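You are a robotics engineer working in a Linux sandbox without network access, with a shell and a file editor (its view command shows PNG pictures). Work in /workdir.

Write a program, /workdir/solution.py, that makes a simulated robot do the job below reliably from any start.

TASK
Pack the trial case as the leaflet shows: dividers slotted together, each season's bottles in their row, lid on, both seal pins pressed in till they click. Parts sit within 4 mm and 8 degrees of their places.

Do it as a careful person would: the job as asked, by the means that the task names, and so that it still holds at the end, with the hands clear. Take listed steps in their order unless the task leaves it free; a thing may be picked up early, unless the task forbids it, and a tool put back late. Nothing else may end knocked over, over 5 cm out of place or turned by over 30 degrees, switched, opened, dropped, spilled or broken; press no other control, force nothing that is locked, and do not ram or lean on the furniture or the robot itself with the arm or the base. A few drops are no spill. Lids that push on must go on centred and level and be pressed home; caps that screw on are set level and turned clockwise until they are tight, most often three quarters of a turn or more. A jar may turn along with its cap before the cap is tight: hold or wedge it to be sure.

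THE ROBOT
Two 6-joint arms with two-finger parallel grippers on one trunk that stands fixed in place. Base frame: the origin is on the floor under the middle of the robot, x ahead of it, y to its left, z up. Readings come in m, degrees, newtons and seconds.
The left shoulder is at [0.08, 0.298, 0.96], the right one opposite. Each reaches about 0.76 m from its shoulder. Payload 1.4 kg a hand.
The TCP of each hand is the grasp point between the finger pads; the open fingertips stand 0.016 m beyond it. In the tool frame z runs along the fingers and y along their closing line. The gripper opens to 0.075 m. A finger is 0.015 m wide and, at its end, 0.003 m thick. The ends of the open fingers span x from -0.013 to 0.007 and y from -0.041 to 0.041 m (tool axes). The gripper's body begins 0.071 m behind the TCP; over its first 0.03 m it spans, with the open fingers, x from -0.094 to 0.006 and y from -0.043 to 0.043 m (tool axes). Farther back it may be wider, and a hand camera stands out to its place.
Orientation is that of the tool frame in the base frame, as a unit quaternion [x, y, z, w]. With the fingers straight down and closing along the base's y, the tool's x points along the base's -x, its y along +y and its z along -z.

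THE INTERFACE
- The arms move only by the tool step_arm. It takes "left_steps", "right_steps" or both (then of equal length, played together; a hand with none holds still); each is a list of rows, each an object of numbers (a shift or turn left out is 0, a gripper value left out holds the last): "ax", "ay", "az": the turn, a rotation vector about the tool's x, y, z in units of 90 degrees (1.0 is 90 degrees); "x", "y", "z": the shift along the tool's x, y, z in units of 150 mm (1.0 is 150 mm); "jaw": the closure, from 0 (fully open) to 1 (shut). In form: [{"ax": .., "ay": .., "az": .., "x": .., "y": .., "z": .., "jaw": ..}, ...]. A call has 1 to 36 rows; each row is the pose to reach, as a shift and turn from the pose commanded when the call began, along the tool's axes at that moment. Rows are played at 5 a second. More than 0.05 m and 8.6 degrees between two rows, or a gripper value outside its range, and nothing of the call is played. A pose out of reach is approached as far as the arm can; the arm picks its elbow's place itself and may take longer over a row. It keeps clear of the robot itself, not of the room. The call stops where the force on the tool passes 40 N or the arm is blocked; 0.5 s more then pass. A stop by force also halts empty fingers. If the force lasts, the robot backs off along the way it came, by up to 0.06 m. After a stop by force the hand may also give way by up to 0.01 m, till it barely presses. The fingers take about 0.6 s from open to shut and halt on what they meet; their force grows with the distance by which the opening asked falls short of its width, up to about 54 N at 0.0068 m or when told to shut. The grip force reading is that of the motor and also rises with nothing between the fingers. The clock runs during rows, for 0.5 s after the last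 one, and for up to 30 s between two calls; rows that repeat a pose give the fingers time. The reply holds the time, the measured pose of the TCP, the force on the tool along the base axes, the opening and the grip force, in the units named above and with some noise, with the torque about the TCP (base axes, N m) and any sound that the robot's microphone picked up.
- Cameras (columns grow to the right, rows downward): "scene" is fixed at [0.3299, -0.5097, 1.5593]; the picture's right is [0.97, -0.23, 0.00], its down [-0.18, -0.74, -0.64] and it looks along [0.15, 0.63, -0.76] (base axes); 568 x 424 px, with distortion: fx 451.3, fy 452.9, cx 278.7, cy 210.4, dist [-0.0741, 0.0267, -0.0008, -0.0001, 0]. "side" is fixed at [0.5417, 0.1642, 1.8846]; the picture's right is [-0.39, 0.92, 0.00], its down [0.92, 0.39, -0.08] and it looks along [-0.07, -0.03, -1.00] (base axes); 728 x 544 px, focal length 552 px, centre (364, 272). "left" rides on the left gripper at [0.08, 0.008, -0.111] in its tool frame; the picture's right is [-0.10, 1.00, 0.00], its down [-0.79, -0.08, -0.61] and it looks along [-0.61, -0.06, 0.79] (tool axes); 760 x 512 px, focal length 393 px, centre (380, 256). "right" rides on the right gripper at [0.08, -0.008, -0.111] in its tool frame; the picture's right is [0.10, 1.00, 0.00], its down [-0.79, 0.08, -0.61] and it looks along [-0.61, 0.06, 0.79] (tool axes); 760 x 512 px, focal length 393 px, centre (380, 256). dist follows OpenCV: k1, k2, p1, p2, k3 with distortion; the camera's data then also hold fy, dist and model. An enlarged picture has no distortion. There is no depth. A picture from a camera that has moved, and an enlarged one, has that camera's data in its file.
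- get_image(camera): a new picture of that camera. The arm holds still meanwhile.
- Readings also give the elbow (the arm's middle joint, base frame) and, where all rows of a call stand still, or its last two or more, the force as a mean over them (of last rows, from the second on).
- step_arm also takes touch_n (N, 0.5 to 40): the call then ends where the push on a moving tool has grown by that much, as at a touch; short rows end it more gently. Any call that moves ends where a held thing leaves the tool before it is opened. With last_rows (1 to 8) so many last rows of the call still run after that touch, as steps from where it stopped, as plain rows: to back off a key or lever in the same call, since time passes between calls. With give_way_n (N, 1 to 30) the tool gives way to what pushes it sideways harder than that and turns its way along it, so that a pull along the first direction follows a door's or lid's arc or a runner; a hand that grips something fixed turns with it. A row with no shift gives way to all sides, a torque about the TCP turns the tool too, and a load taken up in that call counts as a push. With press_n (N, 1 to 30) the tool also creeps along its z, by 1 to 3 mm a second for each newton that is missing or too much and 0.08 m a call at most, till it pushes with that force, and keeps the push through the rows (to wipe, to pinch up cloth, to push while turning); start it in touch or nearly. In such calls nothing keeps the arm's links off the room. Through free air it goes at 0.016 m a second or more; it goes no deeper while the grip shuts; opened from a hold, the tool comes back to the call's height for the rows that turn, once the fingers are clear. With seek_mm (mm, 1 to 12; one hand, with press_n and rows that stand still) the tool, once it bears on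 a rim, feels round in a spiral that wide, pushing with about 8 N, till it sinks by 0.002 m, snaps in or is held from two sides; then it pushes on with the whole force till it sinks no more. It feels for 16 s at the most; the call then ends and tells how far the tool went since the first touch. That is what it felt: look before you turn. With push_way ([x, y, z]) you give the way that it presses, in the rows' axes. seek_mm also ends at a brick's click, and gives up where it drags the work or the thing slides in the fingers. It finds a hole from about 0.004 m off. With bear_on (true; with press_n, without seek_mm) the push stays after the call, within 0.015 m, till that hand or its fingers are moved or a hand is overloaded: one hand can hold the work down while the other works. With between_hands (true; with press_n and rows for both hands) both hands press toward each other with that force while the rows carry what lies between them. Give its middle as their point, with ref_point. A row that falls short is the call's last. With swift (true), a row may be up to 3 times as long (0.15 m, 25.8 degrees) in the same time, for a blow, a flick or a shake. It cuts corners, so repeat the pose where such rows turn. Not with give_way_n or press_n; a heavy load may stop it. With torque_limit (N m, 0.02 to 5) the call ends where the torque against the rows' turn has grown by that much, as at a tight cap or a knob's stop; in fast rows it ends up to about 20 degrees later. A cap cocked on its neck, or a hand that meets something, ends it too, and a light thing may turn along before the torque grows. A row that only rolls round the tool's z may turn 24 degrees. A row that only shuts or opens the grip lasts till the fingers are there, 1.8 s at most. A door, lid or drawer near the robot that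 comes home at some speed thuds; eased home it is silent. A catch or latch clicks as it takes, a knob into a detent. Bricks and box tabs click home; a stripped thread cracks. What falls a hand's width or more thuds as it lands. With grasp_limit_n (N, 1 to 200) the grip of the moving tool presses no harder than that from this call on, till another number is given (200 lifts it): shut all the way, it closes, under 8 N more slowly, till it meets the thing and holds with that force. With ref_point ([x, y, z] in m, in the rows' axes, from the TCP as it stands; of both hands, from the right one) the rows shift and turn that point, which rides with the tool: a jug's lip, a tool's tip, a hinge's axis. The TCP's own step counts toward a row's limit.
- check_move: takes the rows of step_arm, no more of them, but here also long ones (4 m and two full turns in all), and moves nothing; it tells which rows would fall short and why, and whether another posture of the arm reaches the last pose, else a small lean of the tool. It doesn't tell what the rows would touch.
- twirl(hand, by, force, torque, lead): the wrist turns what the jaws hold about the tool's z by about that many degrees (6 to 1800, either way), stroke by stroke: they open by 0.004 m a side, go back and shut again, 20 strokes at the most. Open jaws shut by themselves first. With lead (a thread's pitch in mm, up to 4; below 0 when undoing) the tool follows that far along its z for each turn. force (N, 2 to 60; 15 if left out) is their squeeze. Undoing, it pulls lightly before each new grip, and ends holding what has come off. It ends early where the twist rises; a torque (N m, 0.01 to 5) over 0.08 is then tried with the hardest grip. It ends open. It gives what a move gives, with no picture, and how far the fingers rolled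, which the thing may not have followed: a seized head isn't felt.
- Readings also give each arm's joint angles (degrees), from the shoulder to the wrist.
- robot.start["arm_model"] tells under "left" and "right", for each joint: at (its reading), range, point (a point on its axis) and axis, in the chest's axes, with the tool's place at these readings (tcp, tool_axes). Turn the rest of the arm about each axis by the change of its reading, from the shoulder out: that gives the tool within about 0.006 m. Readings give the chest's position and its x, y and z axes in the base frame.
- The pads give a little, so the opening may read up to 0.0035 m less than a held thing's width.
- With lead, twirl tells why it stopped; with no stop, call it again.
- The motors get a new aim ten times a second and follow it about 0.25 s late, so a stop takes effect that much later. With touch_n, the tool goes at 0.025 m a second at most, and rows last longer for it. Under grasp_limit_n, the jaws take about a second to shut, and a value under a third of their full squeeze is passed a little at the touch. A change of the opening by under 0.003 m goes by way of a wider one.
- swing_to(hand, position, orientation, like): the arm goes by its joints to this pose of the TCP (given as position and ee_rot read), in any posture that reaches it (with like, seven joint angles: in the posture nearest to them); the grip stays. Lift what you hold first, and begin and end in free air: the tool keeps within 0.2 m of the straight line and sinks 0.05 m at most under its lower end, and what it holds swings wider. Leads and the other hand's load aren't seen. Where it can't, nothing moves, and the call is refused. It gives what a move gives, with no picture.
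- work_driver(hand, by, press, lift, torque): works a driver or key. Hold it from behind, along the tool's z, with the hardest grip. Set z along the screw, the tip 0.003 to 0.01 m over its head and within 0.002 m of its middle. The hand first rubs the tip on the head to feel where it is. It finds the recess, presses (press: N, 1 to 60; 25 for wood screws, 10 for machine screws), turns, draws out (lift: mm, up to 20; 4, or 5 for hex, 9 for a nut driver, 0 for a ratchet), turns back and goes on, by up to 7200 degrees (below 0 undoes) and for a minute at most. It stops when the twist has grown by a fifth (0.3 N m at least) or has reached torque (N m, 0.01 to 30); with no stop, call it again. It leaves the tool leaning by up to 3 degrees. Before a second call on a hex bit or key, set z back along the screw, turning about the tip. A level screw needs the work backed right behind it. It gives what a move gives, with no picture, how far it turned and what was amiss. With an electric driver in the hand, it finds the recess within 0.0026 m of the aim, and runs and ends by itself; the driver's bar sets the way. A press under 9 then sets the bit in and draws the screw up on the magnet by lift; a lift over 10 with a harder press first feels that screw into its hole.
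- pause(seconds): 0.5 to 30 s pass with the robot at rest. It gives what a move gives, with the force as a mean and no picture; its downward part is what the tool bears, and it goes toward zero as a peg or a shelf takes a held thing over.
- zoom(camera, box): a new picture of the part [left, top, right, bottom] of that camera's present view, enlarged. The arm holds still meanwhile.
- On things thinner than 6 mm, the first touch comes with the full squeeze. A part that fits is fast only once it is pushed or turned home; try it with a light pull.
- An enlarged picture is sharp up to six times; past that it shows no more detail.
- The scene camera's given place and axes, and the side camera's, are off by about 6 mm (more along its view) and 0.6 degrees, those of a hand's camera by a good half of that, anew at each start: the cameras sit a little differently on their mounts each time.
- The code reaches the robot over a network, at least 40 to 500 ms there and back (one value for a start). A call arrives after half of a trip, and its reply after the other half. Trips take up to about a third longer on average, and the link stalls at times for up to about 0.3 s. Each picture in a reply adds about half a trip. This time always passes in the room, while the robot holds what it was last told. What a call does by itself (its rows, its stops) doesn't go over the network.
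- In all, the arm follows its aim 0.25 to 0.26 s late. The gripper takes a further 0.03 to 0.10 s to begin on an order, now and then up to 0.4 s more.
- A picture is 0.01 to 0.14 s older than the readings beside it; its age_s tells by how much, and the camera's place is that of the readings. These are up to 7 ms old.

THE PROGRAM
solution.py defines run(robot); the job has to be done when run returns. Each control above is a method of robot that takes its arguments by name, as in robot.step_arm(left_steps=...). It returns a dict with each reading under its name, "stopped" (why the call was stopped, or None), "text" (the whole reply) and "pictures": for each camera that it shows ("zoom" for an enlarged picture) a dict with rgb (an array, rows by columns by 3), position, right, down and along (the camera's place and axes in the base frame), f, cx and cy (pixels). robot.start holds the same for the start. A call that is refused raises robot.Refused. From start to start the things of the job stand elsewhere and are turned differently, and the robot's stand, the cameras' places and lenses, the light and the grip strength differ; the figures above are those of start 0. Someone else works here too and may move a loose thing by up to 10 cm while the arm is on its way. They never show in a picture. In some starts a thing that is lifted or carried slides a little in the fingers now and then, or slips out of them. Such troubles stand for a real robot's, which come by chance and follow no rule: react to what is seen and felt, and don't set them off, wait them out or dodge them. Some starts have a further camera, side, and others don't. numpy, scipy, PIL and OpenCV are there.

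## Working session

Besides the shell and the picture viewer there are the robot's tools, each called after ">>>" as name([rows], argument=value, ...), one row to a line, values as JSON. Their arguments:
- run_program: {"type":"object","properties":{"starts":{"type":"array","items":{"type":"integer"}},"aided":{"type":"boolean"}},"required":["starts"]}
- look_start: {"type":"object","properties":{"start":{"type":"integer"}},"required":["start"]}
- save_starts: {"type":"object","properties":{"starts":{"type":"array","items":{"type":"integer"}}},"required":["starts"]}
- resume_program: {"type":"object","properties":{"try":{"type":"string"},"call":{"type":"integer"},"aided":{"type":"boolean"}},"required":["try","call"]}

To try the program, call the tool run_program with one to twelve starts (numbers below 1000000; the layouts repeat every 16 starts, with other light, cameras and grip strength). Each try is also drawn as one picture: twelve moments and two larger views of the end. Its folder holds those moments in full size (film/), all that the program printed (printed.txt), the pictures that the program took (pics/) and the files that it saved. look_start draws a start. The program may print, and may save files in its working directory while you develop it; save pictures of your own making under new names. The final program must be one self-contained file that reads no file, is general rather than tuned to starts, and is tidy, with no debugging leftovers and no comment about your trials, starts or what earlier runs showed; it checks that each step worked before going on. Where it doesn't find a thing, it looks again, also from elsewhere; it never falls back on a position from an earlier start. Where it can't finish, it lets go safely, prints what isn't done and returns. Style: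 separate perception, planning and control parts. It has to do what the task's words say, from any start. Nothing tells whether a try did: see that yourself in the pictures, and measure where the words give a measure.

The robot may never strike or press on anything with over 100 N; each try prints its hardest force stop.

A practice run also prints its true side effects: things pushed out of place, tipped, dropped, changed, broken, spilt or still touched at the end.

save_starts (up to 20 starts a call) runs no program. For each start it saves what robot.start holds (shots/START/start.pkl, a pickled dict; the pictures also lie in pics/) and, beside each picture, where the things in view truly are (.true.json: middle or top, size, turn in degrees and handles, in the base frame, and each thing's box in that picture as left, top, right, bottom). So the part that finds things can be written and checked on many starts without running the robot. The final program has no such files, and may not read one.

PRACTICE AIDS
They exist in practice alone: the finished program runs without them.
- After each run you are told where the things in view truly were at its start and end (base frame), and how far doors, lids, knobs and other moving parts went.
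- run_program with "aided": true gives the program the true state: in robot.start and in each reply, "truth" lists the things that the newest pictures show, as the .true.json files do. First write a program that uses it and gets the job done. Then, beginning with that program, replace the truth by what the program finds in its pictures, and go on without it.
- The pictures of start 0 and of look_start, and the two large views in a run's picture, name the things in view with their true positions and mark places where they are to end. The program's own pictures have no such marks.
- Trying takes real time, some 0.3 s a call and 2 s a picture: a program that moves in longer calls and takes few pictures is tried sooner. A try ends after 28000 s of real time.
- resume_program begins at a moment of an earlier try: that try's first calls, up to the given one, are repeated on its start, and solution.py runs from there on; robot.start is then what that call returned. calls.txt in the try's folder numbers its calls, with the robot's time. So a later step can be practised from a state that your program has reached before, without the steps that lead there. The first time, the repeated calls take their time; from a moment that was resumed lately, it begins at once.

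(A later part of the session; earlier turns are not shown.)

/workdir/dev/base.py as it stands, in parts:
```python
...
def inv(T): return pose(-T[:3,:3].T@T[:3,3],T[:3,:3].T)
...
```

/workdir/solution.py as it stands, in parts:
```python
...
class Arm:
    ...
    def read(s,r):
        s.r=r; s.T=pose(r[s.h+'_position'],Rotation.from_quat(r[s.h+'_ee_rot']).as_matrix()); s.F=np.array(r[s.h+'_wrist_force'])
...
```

View /workdir/tmp/a.png

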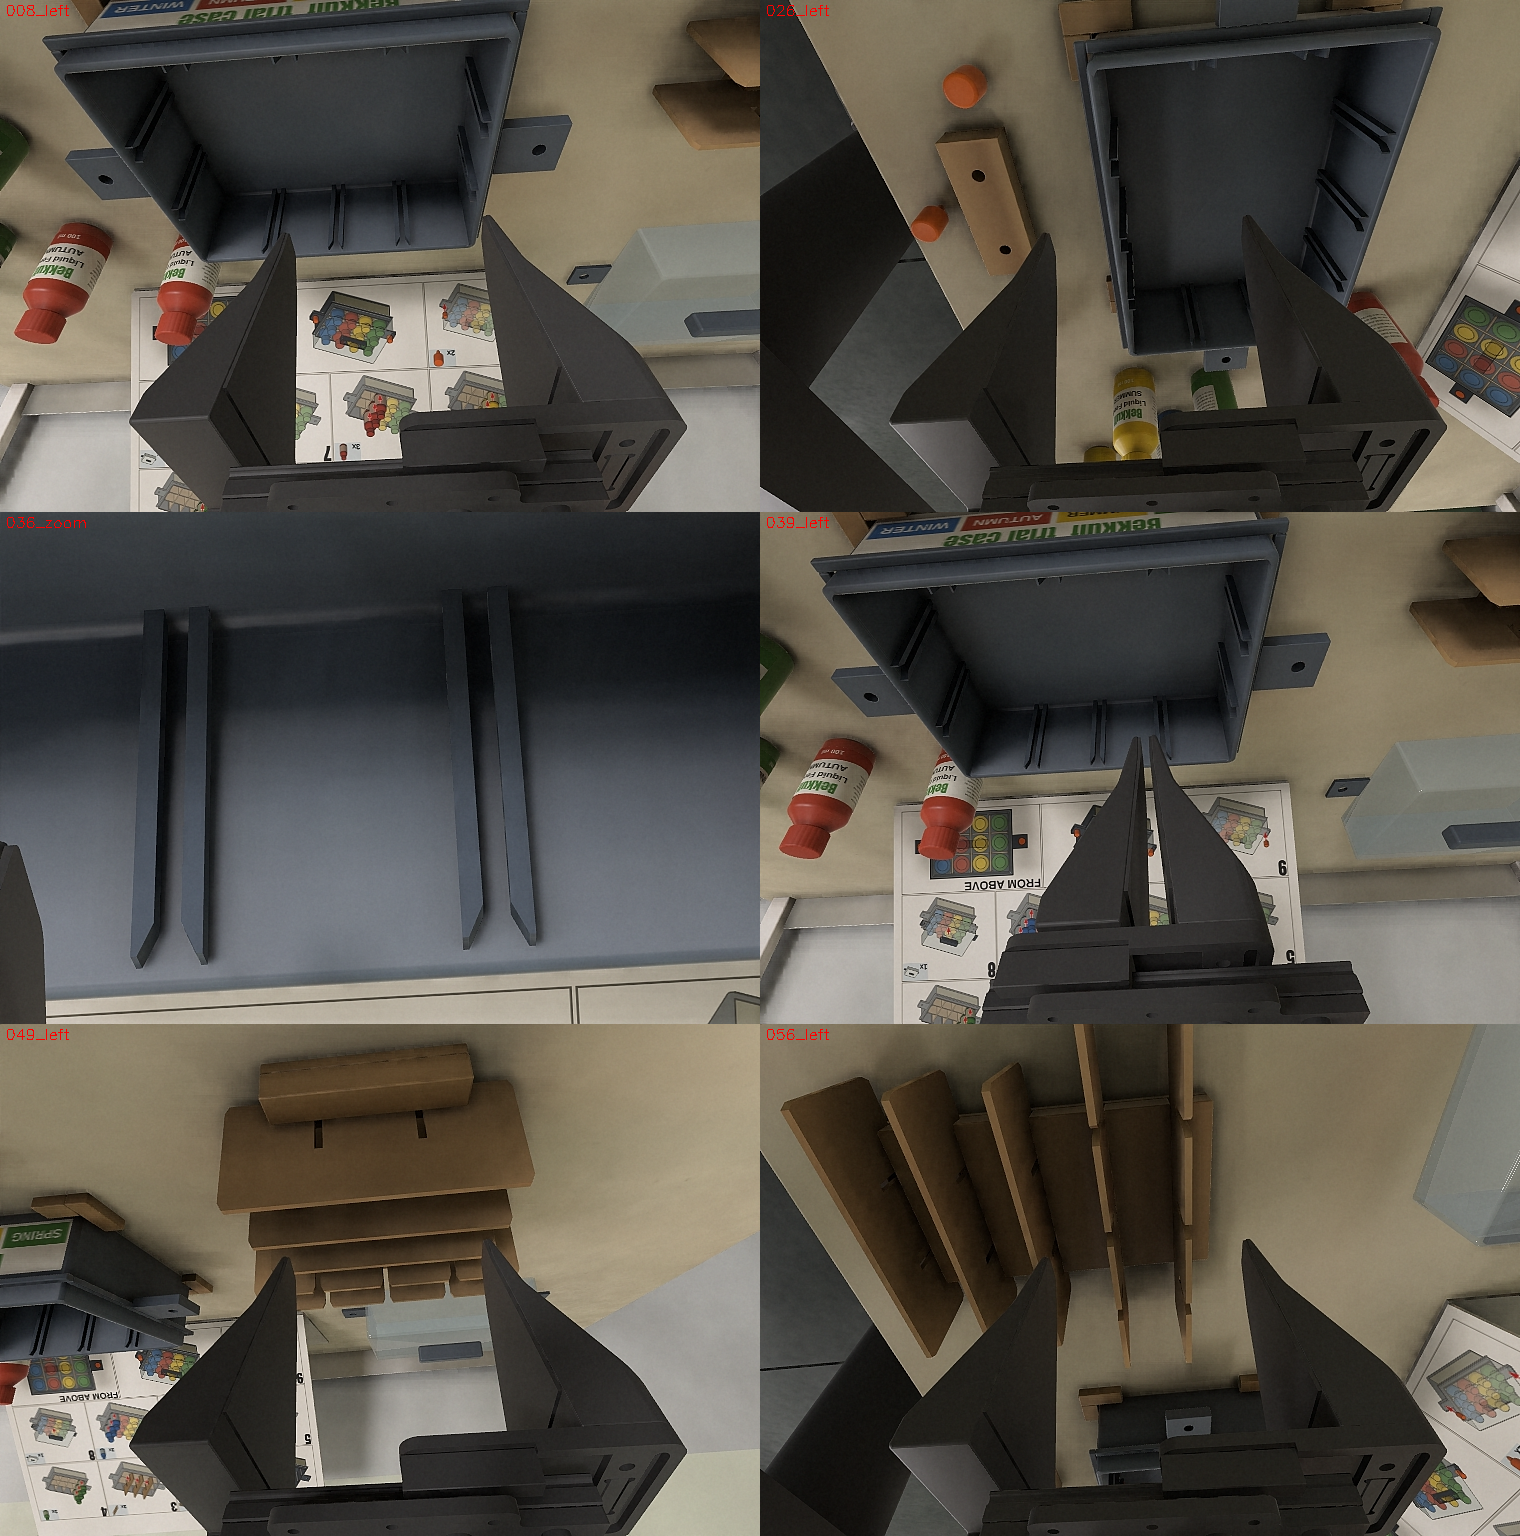

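```bash
cd /workdir; cat > dev/util.py <<'E'
import pickle, glob, json, os, cv2, numpy as np
np.set_printoptions(precision=4,suppress=True,linewidth=220)
def load(run):
    """log entries with rgb put back"""
    log=pickle.load(open(f'{run}/log.pkl','rb'))
    fs=sorted(glob.glob(f'{run}/pics/*.png'),key=lambda f:int(os.path.basename(f).split('_')[0]))
    first=[f for f in fs if os.path.basename(f).startswith('000_')]
    rest=[f for f in fs if f not in first]
    need=sum(len(d['pictures']) for n,k,d in log[1:])
    rest=rest[len(rest)-need:]
    for i,(n,k,d) in enumerate(log):
        for c,p in d['pictures'].items():
            p['file']=f'{run}/pics/000_{c}.png' if i==0 else rest.pop(0)
    return log
def rgb(p):
    if 'rgb' not in p: p['rgb']=cv2.imread(p['file'])[:,:,::-1].copy()
    return p
def ray(p,u,v):
    d=p['along']+p['right']*(u-p['cx'])/p['f']+p['down']*(v-p['cy'])/p['f']; return d/np.linalg.norm(d)
def onz(p,u,v,z):
    d=ray(p,u,v); return p['position']+d*(z-p['position'][2])/d[2]
def tri(*obs):
    A=np.zeros((3,3)); b=np.zeros(3)
    for p,u,v in obs:
        d=ray(p,u,v); M=np.eye(3)-np.outer(d,d); A+=M; b+=M@p['position']
    return np.linalg.solve(A,b)
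def montage(ims,n,out,maxw=1560):
    h=max(i.shape[0] for i in ims); w=max(i.shape[1] for i in ims); P=[]
    for i in ims:
        c=np.zeros((h,w,3),np.uint8); c[:i.shape[0],:i.shape[1]]=i; P.append(c)
    while len(P)%n: P.append(np.zeros((h,w,3),np.uint8))
    M=np.vstack([np.hstack(P[k:k+n]) for k in range(0,len(P),n)])
    if M.shape[1]>maxw:
        s=maxw/M.shape[1]; M=cv2.resize(M,None,fx=s,fy=s,interpolation=cv2.INTER_AREA)
    cv2.imwrite(out,M)
E
cd dev; python3 - <<'E'
from util import *
L=dict(pickle.load(open('../runs/003_start0/log.pkl','rb')))
S=L['side_case']; C=L['scene_case']
for n,a,b in [('hole-',(37,202),(400,380)),('hole+',(492,394),(294,85)),('ear- x-',(26,163),(377,407)),('ear- x+',(1,222),(434,397)),('ear+ x-',(528,375),(265,74)),('ear+ x+',(504,434),(314,68)),
 ('rim --',(146,95),(262,350)),('rim +-',(36,357),(507,304)),('rim -+',(493,243),(196,122)),('rim ++',(386,503),(415,87)),
 ('ledge --',(140,81),(250,365)),('ledge +-',(21,360),(520,321)),('ledge -+',(507,236),(183,129)),
 ('blk hole1',(324,8),(104,343)),('blk hole2',(424,49),(88,273)),('blk c',(477,35),(53,254)),('blk c2',(452,97),(112,244)),('pin',(703,142),(33,94)),('jig',(520,225),(168,175))]:
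    print(n,tri((S,*a),(C,*b)))
S=L['side_lid']; C=L['scene_lid']
for n,a,b in [('hole-',(102,712),(905,763)),('ear a',(84,675),(897,780)),('ear b',(71,737),(933,765)),('top --',(177,576),(799,713)),('top +-',(119,869),(988,655)),('top -+',(590,680),(681,563)),('top ++',(532,990),(859,516)),
  ('h --',(290,759),(847,620)),('h +-',(283,793),(867,613)),('h -+',(457,802),(797,560)),('h ++',(451,836),(816,555))]:
    print(n,tri((S,a[0],a[1]-544),(C,b[0]-568,b[1]-421)))
E
```

```text
hole- [0.5296 0.0782 0.8015]
hole+ [0.5283 0.3186 0.8079]
ear- x- [0.5137 0.0655 0.7981]
ear- x+ [0.5454 0.0655 0.7976]
ear+ x- [0.5128 0.331  0.8095]
ear+ x+ [0.5441 0.3311 0.8081]
rim -- [0.4602 0.1077 0.812 ]
rim +- [0.5989 0.1081 0.8133]
rim -+ [0.4608 0.2904 0.8161]
rim ++ [0.5973 0.2899 0.8169]
ledge -- [0.4534 0.1023 0.8072]
ledge +- [0.6043 0.1013 0.8051]
ledge -+ [0.4539 0.2966 0.8061]
blk hole1 [0.3802 0.1714 0.7666]
blk hole2 [0.3799 0.2263 0.7687]
blk c [0.3622 0.2486 0.7665]
blk c2 [0.3974 0.2487 0.7667]
pin [0.3704 0.3713 0.7869]
jig [0.4432 0.306  0.7605]
hole- [0.7137 0.3975 0.7632]
ear a [0.7017 0.3821 0.7627]
ear b [0.7305 0.3873 0.7664]
top -- [0.6321 0.3936 0.824 ]
top +- [0.7693 0.417  0.8309]
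top -+ [0.6007 0.595  0.8149]
top ++ [0.7449 0.6204 0.818 ]
h -- [0.6883 0.4712 0.8354]
h +- [0.7035 0.4735 0.8371]
h -+ [0.6757 0.5503 0.8346]
h ++ [0.691  0.5536 0.8344]
```

```bash
cd /workdir/dev; cat >> util.py <<'E'
def crop(f,box,k,gamma=0.6,grid=20):
    im=cv2.imread(f) if isinstance(f,str) else f
    x0,y0,x1,y1=box
    c=cv2.resize(im[y0:y1,x0:x1],None,fx=k,fy=k,interpolation=cv2.INTER_CUBIC)
    c=(255*(c/255.)**gamma).astype(np.uint8)
    if grid:
        for x in range(-(-x0//grid)*grid,x1,grid):
            cv2.putText(c,str(x),(int((x-x0)*k)-10,10),0,0.3,(0,0,255),1)
            for y in range(-(-y0//grid)*grid,y1,grid):
                cv2.circle(c,(int((x-x0)*k),int((y-y0)*k)),1,(0,0,255),-1)
        for y in range(-(-y0//grid)*grid,y1,grid): cv2.putText(c,str(y),(0,int((y-y0)*k)+3),0,0.3,(0,0,255),1)
    return c
E
python3 - <<'E'
from util import *
R='../runs/005_start2/pics/'
montage([crop(R+'049_left.png',(110,200,710,512),2.5),crop(R+'039_left.png',(110,200,710,512),2.5)],1,'../tmp/a.png')
log=load('../runs/005_start2')
for i in (32,34,40): print(log[i-1][2]['left_width'], log[i][2]['pictures']['left']['file'])
E
```

```text
0.0032 ../runs/005_start2/pics/039_left.png
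0.0302 ../runs/005_start2/pics/041_left.png
0.075 ../runs/005_start2/pics/049_left.png
```

View /workdir/tmp/a.png

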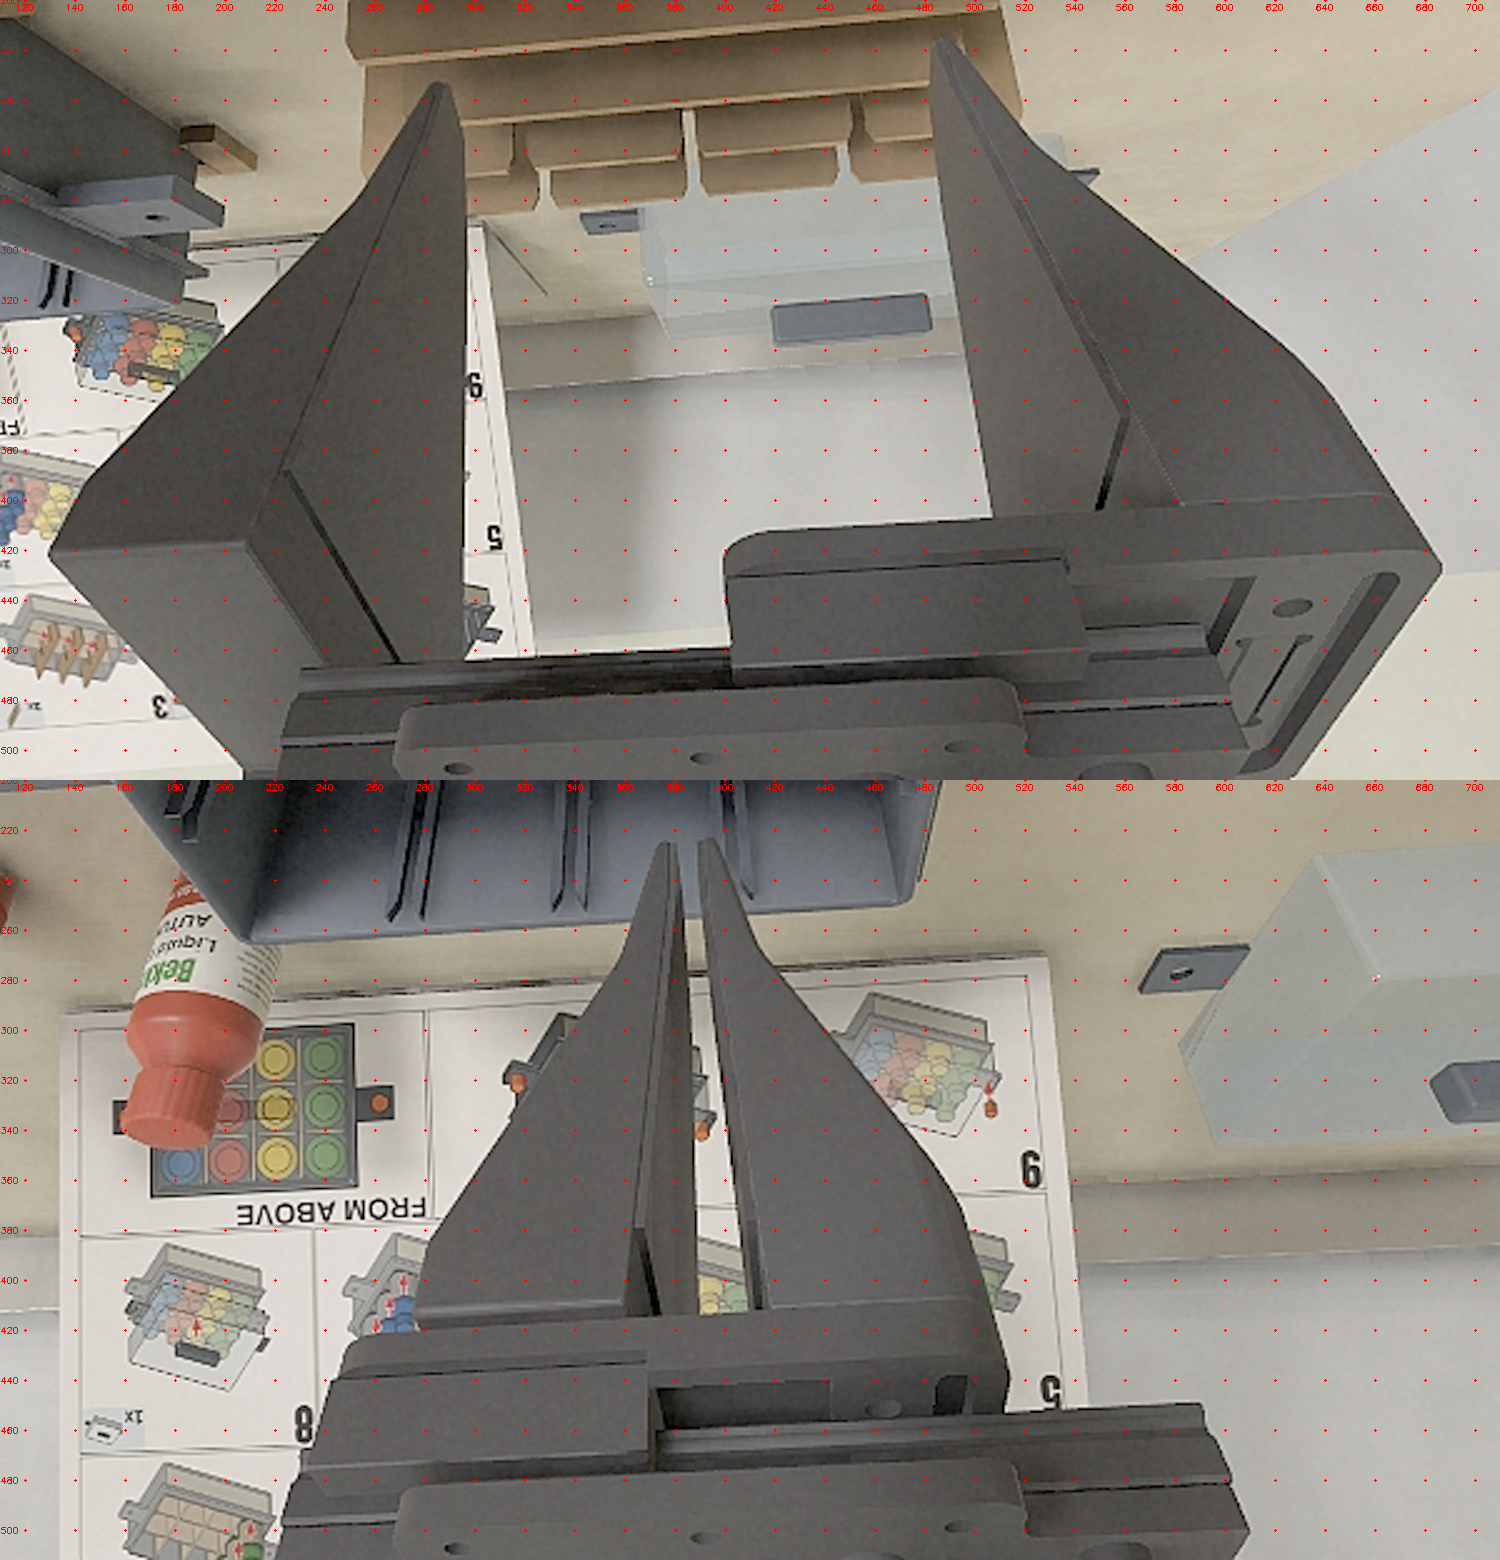

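```bash
cd /workdir; cat > src/a_geometry.py <<'E'
"""Packs the trial case: dividers, bottles by season, lid and seal pins.

The arms' readings are too coarse for this job, so every fine move is steered by the hand's camera:
edge models of the fingers, the case and the parts are fitted to its pictures.

Parts of the file: geometry, the parts' measures, perception, planning, control, the job.
"""
import itertools
from dataclasses import dataclass

import cv2
import numpy as np
from scipy.spatial.transform import Rotation

# ======================================================================================
# Geometry
# ======================================================================================

MM = 0.001
DEG = np.pi / 180
EX, EY, EZ = np.eye(3)


def rot(vector):
    return Rotation.from_rotvec(vector).as_matrix()


def rotvec(matrix):
    return Rotation.from_matrix(matrix).as_rotvec()


def unit(v):
    v = np.asarray(v, float)
    return v / np.maximum(np.linalg.norm(v, axis=-1, keepdims=True), 1e-12)


def norm(v):
    return np.linalg.norm(v, axis=-1)


def wrap(angle, period=2 * np.pi):
    return (angle + period / 2) % period - period / 2


def pose(position=(0, 0, 0), axes=np.eye(3)):
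    frame = np.eye(4)
    frame[:3, :3], frame[:3, 3] = axes, position
    return frame


def flat_pose(x, y, z, yaw=0.0):
    return pose((x, y, z), rot(yaw * EZ))


def inverse(frame):
    return pose(-frame[:3, :3].T @ frame[:3, 3], frame[:3, :3].T)


def carry(frame, points):
    return np.asarray(points, float) @ frame[:3, :3].T + frame[:3, 3]


def shifted(frame, shift):
    return pose(frame[:3, 3] + shift, frame[:3, :3])


def nudged(frame, twist):
    """The frame shifted by twist[:3] and turned about its origin by twist[3:], in its parent's axes."""
    return pose(frame[:3, 3] + twist[:3], rot(twist[3:]) @ frame[:3, :3])


def twist_to(frame, goal):
    """The twist that nudges the frame onto the goal."""
    return np.r_[goal[:3, 3] - frame[:3, 3], rotvec(goal[:3, :3] @ frame[:3, :3].T)]


def yaw_of(frame):
    return np.arctan2(frame[1, 0], frame[0, 0])


def lean_of(frame):
    return np.arccos(np.clip(frame[2, 2], -1, 1))


def spread(shift, turn):
    """Six standard deviations of a twist, from millimetres and degrees (one or three of each)."""
    return np.r_[np.broadcast_to(shift, 3) * MM, np.broadcast_to(turn, 3) * DEG]
E
cat > src/c_edges.py <<'E'
# ======================================================================================
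# Perception: pictures and edge models
# ======================================================================================


class View:
    """A picture with its camera. `hidden` marks the pixels that show only the hand or its load."""

    def __init__(self, picture):
        self.rgb = np.ascontiguousarray(picture["rgb"])
        self.f = float(picture["f"])
        self.centre = np.array([picture["cx"], picture["cy"]], float) - 0.5
        if picture.get("dist") is not None:
            lens = np.array([[self.f, 0, self.centre[0]], [0, picture["fy"], self.centre[1]], [0, 0, 1]])
            ideal = lens.copy()
            ideal[1, 1] = self.f
            self.rgb = cv2.undistort(self.rgb, lens, np.array(picture["dist"], float), None, ideal)
        axes = np.column_stack([picture[k] for k in ("right", "down", "along")])
        self.pose = pose(picture["position"], rot(rotvec(axes)))
        self.size = np.array(self.rgb.shape[1::-1])
        self.smooth = cv2.GaussianBlur(self.rgb.astype(np.float32), (0, 0), 0.7)
        self.hidden = np.zeros(self.rgb.shape[:2], np.uint8)

    def pixels(self, points):
        """Pixels of points given in the camera's frame."""
        return self.f * points[..., :2] / np.maximum(points[..., 2:], 1e-3) + self.centre

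    def project(self, points):
        return self.pixels(carry(inverse(self.pose), points))

    def ray(self, pixels):
        slope = (np.asarray(pixels, float) - self.centre) / self.f
        return unit(slope @ self.pose[:3, :2].T + self.pose[:3, 2])

    def at_height(self, pixels, z):
        ray = self.ray(pixels)
        return self.pose[:3, 3] + ray * (z - self.pose[2, 3]) / np.minimum(ray[..., 2:], -1e-3)

    def shows(self, pixels, hidden=None, border=3):
        inside = np.all((pixels > border) & (pixels < self.size - 1 - border), axis=-1)
        return inside & (lookup(self.hidden if hidden is None else hidden, pixels) == 0)

    def hiding(self, bodies, margin=2):
        """The hidden mask with further convex bodies (their corners, base frame) drawn in."""
        mask = self.hidden.copy()
        for corners in bodies:
            local = carry(inverse(self.pose), corners)
            if local[:, 2].min() > 0.01:
                draw_hull(mask, self.pixels(local), margin)
        return mask


def lookup(image, pixels):
    column = np.clip(np.rint(pixels[..., 0]), 0, image.shape[1] - 1).astype(int)
    row = np.clip(np.rint(pixels[..., 1]), 0, image.shape[0] - 1).astype(int)
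    return image[row, column]


def sample(image, pixels):
    pixels = pixels.astype(np.float32)
    return cv2.remap(image, pixels[..., 0], pixels[..., 1], cv2.INTER_LINEAR, borderMode=cv2.BORDER_REPLICATE)


def draw_hull(mask, pixels, margin=0):
    hull = cv2.convexHull(np.clip(np.rint(pixels), -20000, 20000).astype(np.int32))
    cv2.fillConvexPoly(mask, hull, 1)
    if margin:
        cv2.polylines(mask, [hull], True, 1, int(2 * margin))


class Shape:
    """Points along a body's edges, each with the normals of its two faces, and boxes that hide them."""

    def __init__(self, step=4 * MM):
        self.step = step
        self.rows = np.zeros((0, 13))
        self.solids = []

    def add(self, points, tangents, face_a, face_b, radius=0.0):
        columns = np.broadcast_arrays(points, tangents, face_a, face_b)
        self.rows = np.vstack([self.rows, np.c_[np.hstack(columns), np.full(len(points), radius)]])

    def line(self, start, end, face_a, face_b, radius=0.0):
        start, end = np.array(start, float), np.array(end, float)
        way = unit(end - start)
        length = norm(end - start) - 2 * radius
        count = max(1, round(length / self.step))
        along = radius + (np.arange(count) + 0.5) / count * length
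        self.add(start + along[:, None] * way, way, face_a, face_b, radius)

    def box(self, corner_a, corner_b, radius=0.0, solid=True):
        ends = np.sort([corner_a, corner_b], axis=0)
        for (i, j, k), a, b in itertools.product(((0, 1, 2), (1, 2, 0), (2, 0, 1)), (0, 1), (0, 1)):
            tips = np.zeros((2, 3))
            tips[:, i], tips[:, j], tips[:, k] = ends[:, i], ends[a, j], ends[b, k]
            self.line(*tips, (2 * a - 1) * np.eye(3)[j], (2 * b - 1) * np.eye(3)[k], radius)
        if solid:
            self.solids.append(ends + np.array([[1], [-1]]) * (radius * 0.6 + 0.1 * MM))

    def hole(self, middle, radius, count=14):
        out = circle(count)
        self.add(middle + radius * out, np.cross(EZ, out), EZ, EZ)

    def outline(self, eye):
        """The edge points that show from the eye, and their tangents. A rounded edge shows only as a contour."""
        points, tangents, face_a, face_b, radius = np.split(self.rows, [3, 6, 9, 12], axis=1)
        sight = eye - points
        sees_a, sees_b = np.sum(face_a * sight, 1) > 0, np.sum(face_b * sight, 1) > 0
        keep = np.where(radius[:, 0] > 0, sees_a != sees_b, sees_a | sees_b)
        across = unit(np.cross(tangents, sight))
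        sign = np.where(np.sum(across * (face_a + face_b), 1, keepdims=True) < 0, -1, 1)
        points = (points + radius * (sign * across - face_a - face_b))[keep]
        tangents = (sign * tangents)[keep]
        if self.solids:
            sight = eye - points
            reach = (np.array(self.solids)[:, :, None] - points) / np.where(np.abs(sight) < 1e-9, 1e-9, sight)
            enter, leave = reach.min(1).max(-1), reach.max(1).min(-1)
            free = ~np.any((enter < leave) & (leave > 0) & (enter < 1), axis=0)
            points, tangents = points[free], tangents[free]
        return points, tangents


def circle(count):
    angle = np.arange(count) * 2 * np.pi / count
    return np.c_[np.cos(angle), np.sin(angle), np.zeros(count)]


def edge_candidates(view, pixels, normals, reach, keep=4):
    """For each pixel, the offsets along its normal of the strongest colour steps, and their weights."""
    steps = np.arange(-reach - 2, reach + 3)
    grid = pixels[:, None] + steps[None, :, None] * normals[:, None]
    along = (normals[:, ::-1] * [1, -1])[:, None]
    profile = sum(sample(view.smooth, grid + k * along) for k in (-1.5, 0, 1.5)) / 3
    slope = norm(profile[:, 2:] - profile[:, :-2]) / np.sqrt(3)
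    before, here, after = slope[:, :-2], slope[:, 1:-1], slope[:, 2:]
    offset = steps[2:-2] + np.clip(0.5 * (before - after) / np.minimum(before - 2 * here + after, -1e-6), -1, 1)
    contrast = np.maximum(here - 3, 0) / (profile[:, 2:-2].mean(-1) + 25) * ((here > before) & (here >= after))
    order = np.argsort(-contrast, axis=1)[:, :keep]
    offset, contrast = np.take_along_axis(offset, order, 1), np.take_along_axis(contrast, order, 1)
    return offset, contrast / (contrast + 0.08) * np.sqrt(contrast / (contrast[:, :1] + 1e-6))
E
cat > dev/build.sh <<'E'
#!/bin/bash
# usage: build.sh [extra dev file]
cd /workdir
python3 - "$@" <<'P'
import sys,glob
parts=[open(f).read().strip('\n') for f in sorted(glob.glob('src/*.py'))+sys.argv[1:]]
open('solution.py','w').write('\n\n\n'.join(parts)+'\n')
open('dev/sol.py','w').write('\n\n\n'.join(parts[:len(parts)-len(sys.argv[1:])])+'\n')
P
E
chmod +x dev/build.sh; dev/build.sh; cd dev; python3 - <<'E'
from util import *
from sol import *
log=load('../runs/005_start2')
d=log[31][2]; p=rgb(log[32][2]['pictures']['left'])
T=pose(d['left_position'],Rotation.from_quat(d['left_ee_rot']).as_matrix())
v=View(p); M=inverse(T)@v.pose; print(M)
def cam(dy): return dict(position=M[:3,3]-dy*EY,right=M[:3,0],down=M[:3,1],along=M[:3,2],f=p['f'],cx=380,cy=256)
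for n,s,a,b in [('tip',-1,(285,233),(376,225)),('knee',-1,(252,282),(357,275)),('base',-1,(143,394),(282,385)),('corner',-1,(129,421),(276,410)),('inner',-1,(209,417),(360,407)),('pad',-1,(224,388),(364,379)),
  ('tip',1,(489,215),(393,223)),('knee',1,(524,260),(415,270)),('b1',1,(626,339),(484,354)),('b2',1,(643,359),(494,372)),('corner',1,(687,427),(513,440)),('carr',1,(415,413),(258,424)),('carr2',1,(400,431),(242,441)),('carr3',1,(537,423),(368,432)),('inner',1,(584,402),(418,411))]:
    print(n,tri((cam(s*0.0375),*a),(cam(s*0.0016),*b))*1000)
E
```

```text
[[-0.0983 -0.7869 -0.6092  0.0811]
 [ 0.9952 -0.0788 -0.0589  0.0083]
 [-0.0017 -0.612   0.7908 -0.1105]
 [ 0.      0.      0.      1.    ]]
tip [-1.8741  0.3642 16.9067]
knee [ -2.8386  -5.957  -10.5951]
base [ -1.0085 -22.5346 -53.1085]
corner [ -1.1282 -22.6252 -60.0175]
inner [ -1.1     -2.7678 -60.3263]
pad [ -2.258   -2.2451 -51.9245]
tip [-0.0303  3.8334 14.5773]
knee [-3.479  10.2439 -9.4019]
b1 [ -2.7285  25.4262 -45.2975]
b2 [ -3.1851  26.7836 -50.9006]
corner [ -3.253   26.8656 -68.0652]
carr [ -0.8543 -29.3434 -62.8071]
carr2 [ -2.9164 -32.966  -65.5975]
carr3 [ -0.3394  -3.8863 -66.6219]
inner [  0.144    7.2517 -62.695 ]
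```

```bash
cd /workdir; cat >> src/c_edges.py <<'E'


class EdgeMap:
    """For every pixel and each of eight directions, how near an edge of that direction runs (0 to 1)."""

    BINS = 8

    def __init__(self, view, tolerance):
        self.view = view
        tone = np.log(cv2.GaussianBlur(view.smooth, (0, 0), 0.8) + 25)
        gx, gy = (cv2.Sobel(tone, cv2.CV_32F, *order) for order in ((1, 0), (0, 1)))
        channel = np.argmax(gx ** 2 + gy ** 2, axis=2)[..., None]
        gx, gy = (np.take_along_axis(g, channel, 2)[..., 0] for g in (gx, gy))
        edges = cv2.Canny((gx * 1000).astype(np.int16), (gy * 1000).astype(np.int16), 90, 180, L2gradient=True) > 0
        angle = np.arctan2(gy, gx)
        layers = []
        for k in range(self.BINS):
            alike = edges & (np.abs(wrap(angle - k * np.pi / self.BINS, np.pi)) < 0.8 * np.pi / self.BINS)
            distance = cv2.distanceTransform((~alike).astype(np.uint8), cv2.DIST_L2, 3)
            layers.append(np.exp(-0.5 * np.minimum(distance / tolerance, 8) ** 2))
        self.nearness = np.array(layers)

    def score(self, frames, points, tangents):
        """For each frame (camera from shape), the share of the outline that lies on edges."""
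        place = points @ frames[:, :3, :3].transpose(0, 2, 1) + frames[:, None, :3, 3]
        pixels = self.view.pixels(place)
        way = self.view.pixels(place + MM * tangents @ frames[:, :3, :3].transpose(0, 2, 1)) - pixels
        layer = np.rint(np.arctan2(way[..., 0], -way[..., 1]) * self.BINS / np.pi).astype(int) % self.BINS
        spot = np.clip(np.rint(pixels), 0, self.view.size - 1).astype(int)
        return np.where(self.view.shows(pixels), self.nearness[layer, spot[..., 1], spot[..., 0]], 0.3).mean(1)


@dataclass
class Sight:
    """A shape in a picture; hidden overrides the picture's own mask."""
    view: View
    shape: object
    hidden: np.ndarray = None

    def visible(self, frame):
        """Points, pixels and picture normals of the outline, with the shape at `frame` in the camera."""
        points, tangents = self.shape.outline(inverse(frame)[:3, 3])
        local = carry(frame, points)
        pixels = self.view.pixels(local)
        way = self.view.pixels(carry(frame, points + 0.1 * MM * tangents)) - pixels
        keep = self.view.shows(pixels, self.hidden) & (local[:, 2] > 0.02)
        return points[keep], pixels[keep], unit(way[keep, ::-1] * [1, -1])


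@dataclass
class Fit:
    x: np.ndarray
    doubt: np.ndarray
    matched: float
    shown: int

    @property
    def support(self):
        return self.matched / max(self.shown, 1)


def fit_edges(sights, place, sigma, reaches=(10, 5, 3), x=None):
    """Moves the unknowns x till the shapes' outlines lie on edges.

    place(x) gives each sight's frame (camera from shape); sigma is how far from zero x is expected.
    """
    sigma = np.asarray(sigma, float)
    x = np.zeros(len(sigma)) if x is None else np.array(x, float)
    for reach in reaches:
        frames = place(x)
        moved = [place(x + 1e-3 * step) for step in np.diag(sigma)]
        slopes, offsets, strengths = [], [], []
        for i, sight in enumerate(sights):
            points, pixels, normals = sight.visible(frames[i])
            if len(points):
                shifts = [sight.view.pixels(carry(other[i], points)) - pixels for other in moved]
                slopes.append(np.sum(np.array(shifts) * normals, -1).T / 1e-3)
                offset, strength = edge_candidates(sight.view, pixels, normals, reach)
                offsets.append(offset)
                strengths.append(strength)
        if not slopes:
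            return Fit(x, sigma, 0.0, 0)
        slopes, offsets, strengths = np.vstack(slopes), np.vstack(offsets), np.vstack(strengths)
        step = np.zeros(len(x))
        for width in np.geomspace(reach / 2, max(reach / 6, 0.7), 8):
            miss = offsets - (slopes @ step)[:, None]
            weight = strengths * np.exp(-0.5 * (miss / width) ** 2)
            weight /= weight.sum(1, keepdims=True) + 0.25
            noise = max(width, 1.5) ** 2
            normal = slopes.T @ (weight.sum(1, keepdims=True) * slopes) / noise + np.eye(len(x))
            step = np.linalg.solve(normal, slopes.T @ np.sum(weight * offsets, 1) / noise - x / sigma)
        x = x + step * sigma
    hits = (np.abs(offsets - (slopes @ step)[:, None]) < 1.2) & (strengths > 0.15)
    return Fit(x, np.sqrt(np.diag(np.linalg.inv(normal))) * sigma, float(hits.any(1).sum()), len(slopes))


def search_edges(sight, place, sigma):
    """Like fit_edges for one sight, but from far off: tries many values of x and refines the best."""
    sigma = np.asarray(sigma, float)
    random = np.random.default_rng(1)
    points, tangents = sight.shape.outline(inverse(place(0 * sigma)[0])[:3, 3])
    stride = max(1, len(points) // 200)
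    best = np.zeros((1, len(sigma)))
    for tolerance, scatter, count, keep in ((7, 1.1, 2500, 40), (4, 0.3, 1200, 15), (2.5, 0.12, 600, 5)):
        edges = EdgeMap(sight.view, tolerance)
        tries = best[random.integers(len(best), size=count)] + scatter * sigma * random.normal(size=(count, len(sigma)))
        tries = np.vstack([best, tries])
        score = edges.score(np.array([place(x)[0] for x in tries]), points[::stride], tangents[::stride])
        best = tries[np.argsort(0.002 * np.sum((tries / sigma) ** 2, 1) - score)[:keep]]
    return max((fit_edges([sight], place, sigma, x=x) for x in best), key=lambda fit: fit.matched - 0.3 * fit.shown)
E
dev/build.sh; cd dev; cat > ba.py <<'E'
from util import *
from sol import *
def overlay(view,items,k=1,gamma=0.7,box=None):
    """items: (sight, frame, colour)"""
    im=view.rgb[:,:,::-1]; o=np.zeros(2)
    if box is not None:
        box=[int(max(0,b)) for b in box]; im=im[box[1]:box[3],box[0]:box[2]]; o=np.array(box[:2])
    im=cv2.resize(im,None,fx=k,fy=k,interpolation=cv2.INTER_CUBIC); im=(255*(im/255.)**gamma).astype(np.uint8)
    for s,T,*c in items:
        P,px,n=s.visible(T)
        if not len(P): continue
        off,st=edge_candidates(view,px,n,3); ok=((abs(off)<1.2)&(st>0.15)).any(1)
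        for q,g in zip(px,ok):
            q=((q-o+0.5)*k-0.5)*16
            cv2.circle(im,(int(q[0]),int(q[1])),16,(c[0] if c else (0,255,0)) if g else (0,0,255),-1,cv2.LINE_AA,4)
    return im
def tool(d,h): return pose(d[h+'_position'],Rotation.from_quat(d[h+'_ee_rot']).as_matrix())
def bundle(build,par,free,obs,iters=6,reach=3,prior=2.0):
    """obs: dicts view,T(cam from shape),arg,hidden,sigma,T0. build(par,arg)->Shape whose row count is fixed (step huge trick avoided by matching)."""
    for it in range(iters):
        H=np.eye(len(free))/prior**2; g=np.zeros(len(free)); blocks=[]; res=[]; cache={}
        for o in obs:
            key=o.get('arg')
            if key not in cache: cache[key]=[build(par,key)]+[build({**par,k:par[k]+1e-4},key) for k in free]
            S=cache[key]; v=o['view']; T=o['T']; eye=inverse(T)[:3,3]
            P,px,n=Sight(v,S[0],o.get('hidden')).visible(T)
            if len(P)<10: continue
            Jp=[]
            for s in S[1:]:
                Q=s.outline(eye)[0]; from scipy.spatial import cKDTree
                dd,ii=cKDTree(Q).query(P); j=np.sum((v.pixels(carry(T,Q[ii]))-px)*n,1)/1e-4; j[dd>1e-6]=0; Jp.append(j)
            Jp=np.array(Jp).T.reshape(len(P),-1)
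            sg=o.get('sigma',spread(20,10))
            Jc=np.array([np.sum((v.pixels(carry(T@nudged(np.eye(4),1e-3*e),P))-px)*n,1)/1e-3 for e in np.diag(sg)]).T
            off,st=edge_candidates(v,px,n,reach)
            wd=max(0.7,reach/2*0.7**it)
            w=st*np.exp(-0.5*(off/wd)**2); w/=w.sum(1,keepdims=True)+0.25
            W=w.sum(1); b=(w*off).sum(1); res.append(((abs(off)<1.2)&(st>0.15)).any(1).mean())
            A=np.linalg.inv(Jc.T@(W[:,None]*Jc)+np.eye(6)); B=Jc.T@(W[:,None]*Jp); gc=Jc.T@b
            H+=Jp.T@(W[:,None]*Jp)-B.T@A@B; g+=Jp.T@b-B.T@A@gc; blocks.append((o,A,B,gc,sg))
        dp=np.linalg.solve(H,g)
        for k,d in zip(free,dp): par[k]+=d
        for o,A,B,gc,sg in blocks: o['T']=o['T']@nudged(np.eye(4),sg*(A@(gc-B@dp)))
    print('support',np.mean(res).round(3),' '.join(f'{k}={par[k]:.2f}({s:.2f})' for k,s in zip(free,np.sqrt(np.diag(np.linalg.inv(H))))))
    return par
E
cat > g1.py <<'E'
from ba import *
log=load('../runs/005_start2')
d=log[31][2]; p=rgb(log[32][2]['pictures']['left'])
v=View(p); M=inverse(tool(d,'left'))@v.pose; M[1,3]-=0.0021; v.pose=M
for px,y in [((292,240),-.0375),((297,270),-.0375),((296,462),-.0375),((482,222),.0375),((484,260),.0375),((507,407),.0375)]:
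    r=v.ray(np.array(px)-0.5); print(px,1000*(M[:3,3]+r*(y-M[1,3])/r[1]))
for px in [(230,467),(591,448),(609,500),(222,498)]:
    r=v.ray(np.array(px)-0.5); print(px,1000*(M[:3,3]+r*(-0.004-M[0,3])/r[0]))
E
python3 g1.py
```

```text
(292, 240) [ -5.9187 -37.5     17.4686]
(297, 270) [-17.9064 -37.5     13.0834]
(296, 462) [-58.5872 -37.5    -44.8963]
(482, 222) [-4.7737 37.5    17.3486]
(484, 260) [-17.6178  37.5      9.8592]
(507, 407) [-45.8011  37.5    -35.8677]
(230, 467) [ -4.     -35.0049 -70.9185]
(591, 448) [ -4.      41.7658 -70.6162]
(609, 500) [ -4.      41.0116 -80.3474]
(222, 498) [ -4.     -34.7947 -77.0738]
```

```bash
cd /workdir/dev; cat > g2.py <<'E'
from ba import *
import os
def build(p,arg):
    w,m=arg; w=w*500
    S=Shape()
    def L(a,b,n):
        a=np.array(a)*[1,m,1]*MM; b=np.array(b)*[1,m,1]*MM
        S.add(a+(b-a)*((np.arange(n)+.5)/n*0.9+0.05)[:,None],unit(b-a),EX,EX)
    for s,c in((-1,'a'),(1,'b')):
        L((p['xi0'],s*w,8),(p['xi1'],s*w,-32),16)
        L((p['xt'],s*(w+p['yt']),13),(p['xk'],s*(w+p['yk']),-8),8)
        L((p['xk2'],s*(w+p['yk2'+c]),-13),(p['xb'],s*(w+p['yb'+c]),-44),16)
        L((p['xt'],s*(w+1),p['zt']),(p['xt'],s*(w+2),p['zt']),2)
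    L((p['xb'],-w-p['yc'],-54),(p['xb'],-w-p['yc'],-59),3)
    L((p['xb'],w+p['yc'],-53),(p['xb'],w+p['yc'],-66),6)
    if w>30:
        L((p['xb'],w-29,p['zc']),(p['xb'],w-12,p['zc']),10)
        L((-4,-19,p['zr']),(-4,0,p['zr']),10)
        L((-4,-w-p['yc'],p['zd']),(-28,-w-p['yc'],p['ze']),8)
        L((-6,w+p['yc'],p['zf']),(-26,w+p['yc'],p['zg']),8)
    return S
par=dict(xi0=-20,xi1=-46,xt=-1.5,yt=3.3,xk=-1.5,yk=7.5,xk2=-1.5,yk2a=9,yk2b=9.3,xb=-1.5,yba=21,ybb=22.6,zt=16,yc=24.6,zc=-62.7,zr=-70.8,zd=-60.3,ze=-66,zf=-68,zg=-72)
if __name__=='__main__':
    obs=[]
    def add(d,p,h,name,T=None):
        v=View(rgb(p)); M=inverse(tool(d,h))@v.pose; arg=(round(d[h+'_width'],3),1 if h=='left' else -1)
        s=Sight(v,build(par,arg)); place=lambda x:[inverse(nudged(M,x))]
        if T is None:
            f=search_edges(s,place,spread(3,0.5)); T=place(f.x)[0]
        obs.append(dict(view=v,T=T,arg=arg,M=M,name=name,sigma=spread(2,1))); return T
    for s in (2,1,0):
        log=load(f'../runs/005_start{s}'); T=None
        for i in (40,36,32,34,3):
            T0=add(log[i-1][2],log[i][2]['pictures']['left'],'left',f'r{s}_{i}',T); T=T0
    bundle(build,par,list(par),obs,iters=10,reach=6)
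    for s in range(3,28):
        d=pickle.load(open(f'../shots/{s}/start.pkl','rb'))
        for h in('left','right'): add(d,d['pictures'][h],h,f'{s}{h}')
    bundle(build,par,list(par),obs,iters=8)
    E=np.array([twist_to(o['M'],inverse(o['T']))/spread(1,1) for o in obs])
    for o,e in list(zip(obs,E))[:25]: print(o['name'],e.round(2))
    for k in (15,16): print(np.median(E[k::2],0),E[k::2].mean(0),E[k::2].std(0))
    montage([overlay(o['view'],[(Sight(o['view'],build(par,o['arg'])),o['T'])],box=(0,180,760,512)) for o in obs[1:4]+obs[16:17]],2,'../tmp/a.png')
E
time python3 g2.py
```

```text
support 0.889 xi0=-20.58(0.56) xi1=-46.70(0.59) xt=0.02(0.55) yt=2.65(0.22) xk=0.45(0.55) yk=5.76(0.25) xk2=1.60(0.55) yk2a=5.14(0.41) yk2b=5.40(0.37) xb=3.91(0.64) yba=14.68(0.48) ybb=15.56(0.48) zt=14.70(0.69) yc=19.61(0.32) zc=-66.68(0.47) zr=-72.12(0.50) zd=-64.49(0.53) ze=-69.27(0.56) zf=-72.85(0.46) zg=-72.41(0.48)
support 0.879 xi0=-20.65(0.29) xi1=-47.92(0.30) xt=0.31(0.30) yt=2.41(0.17) xk=0.39(0.29) yk=5.54(0.18) xk2=1.60(0.30) yk2a=4.62(0.31) yk2b=4.87(0.26) xb=3.48(0.27) yba=14.01(0.29) ybb=14.66(0.28) zt=14.07(0.44) yc=18.69(0.19) zc=-67.41(0.28) zr=-72.81(0.26) zd=-65.21(0.29) ze=-68.69(0.30) zf=-73.38(0.27) zg=-72.68(0.27)
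r2_40 [-4.18 -2.02 -3.45 -0.17  2.17  0.31]
r2_36 [-3.97 -1.52 -4.03 -0.11  2.1   0.52]
r2_32 [-20.45  -4.96   0.64  -0.1    7.02  -1.48]
r2_34 [-11.05  -3.36  -3.25  -0.34   4.53  -0.04]
r2_3 [-4.2  -1.8  -3.55 -0.16  2.12  0.41]
r1_40 [-9.47  2.25 -2.11 -0.83  1.95  0.09]
r1_36 [-9.63  2.31 -2.49 -0.64  2.05  0.05]
r1_32 [-21.67  -2.02   6.08  -1.06   4.16  -1.86]
r1_34 [-15.27   1.29  -0.52  -1.17   3.66   0.24]
r1_3 [-9.94  2.68 -1.97 -0.7   1.99  0.17]
r0_40 [-10.83   0.31  -2.13   0.17   1.66  -0.28]
r0_36 [-10.3    1.41  -1.31   0.39   1.61  -0.01]
r0_32 [-23.95  -4.05   3.56  -0.18   5.54  -2.76]
r0_34 [-16.26  -1.74   0.17  -0.2    3.46  -1.14]
r0_3 [-10.46   0.01  -1.98   0.14   1.72  -0.43]
3left [-13.08   3.67  -0.29  -0.38   1.69  -0.06]
3right [-11.37  -2.97   1.23   0.37   1.52  -0.19]
4left [-12.34  -1.45   0.71   0.03   1.39   0.34]
4right [-7.76 -0.32  0.02  0.07  1.84 -0.22]
5left [-10.35   1.24  -0.34   0.37   1.81  -0.03]
5right [ 0.39 -2.72  5.52  0.15  1.16  1.28]
6left [-13.38  -0.51  -2.16   0.15   1.56   0.15]
6right [-13.49  -1.26  -3.21  -0.18   1.9    0.14]
7left [-7.98 -0.67 -1.51  0.14  1.74  0.25]
7right [-11.33  -0.13  -4.17  -0.73   2.02  -0.69]
[-10.3543  -0.2264  -1.0164  -0.0262   1.689    0.1635] [-10.6655  -0.114   -0.6354  -0.0878   1.6926   0.1824] [2.4014 1.4053 2.3041 0.436  0.3295 0.4013]
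[-10.9299  -1.1735   0.0194   0.0596   1.7215  -0.1885] [-9.6701 -1.5173  0.2595  0.0184  1.6813 -0.159 ] [3.8131 1.8154 2.7328 0.2684 0.3482 0.4739]
real	0m35.834s
user	0m34.710s
sys	0m1.411s
```

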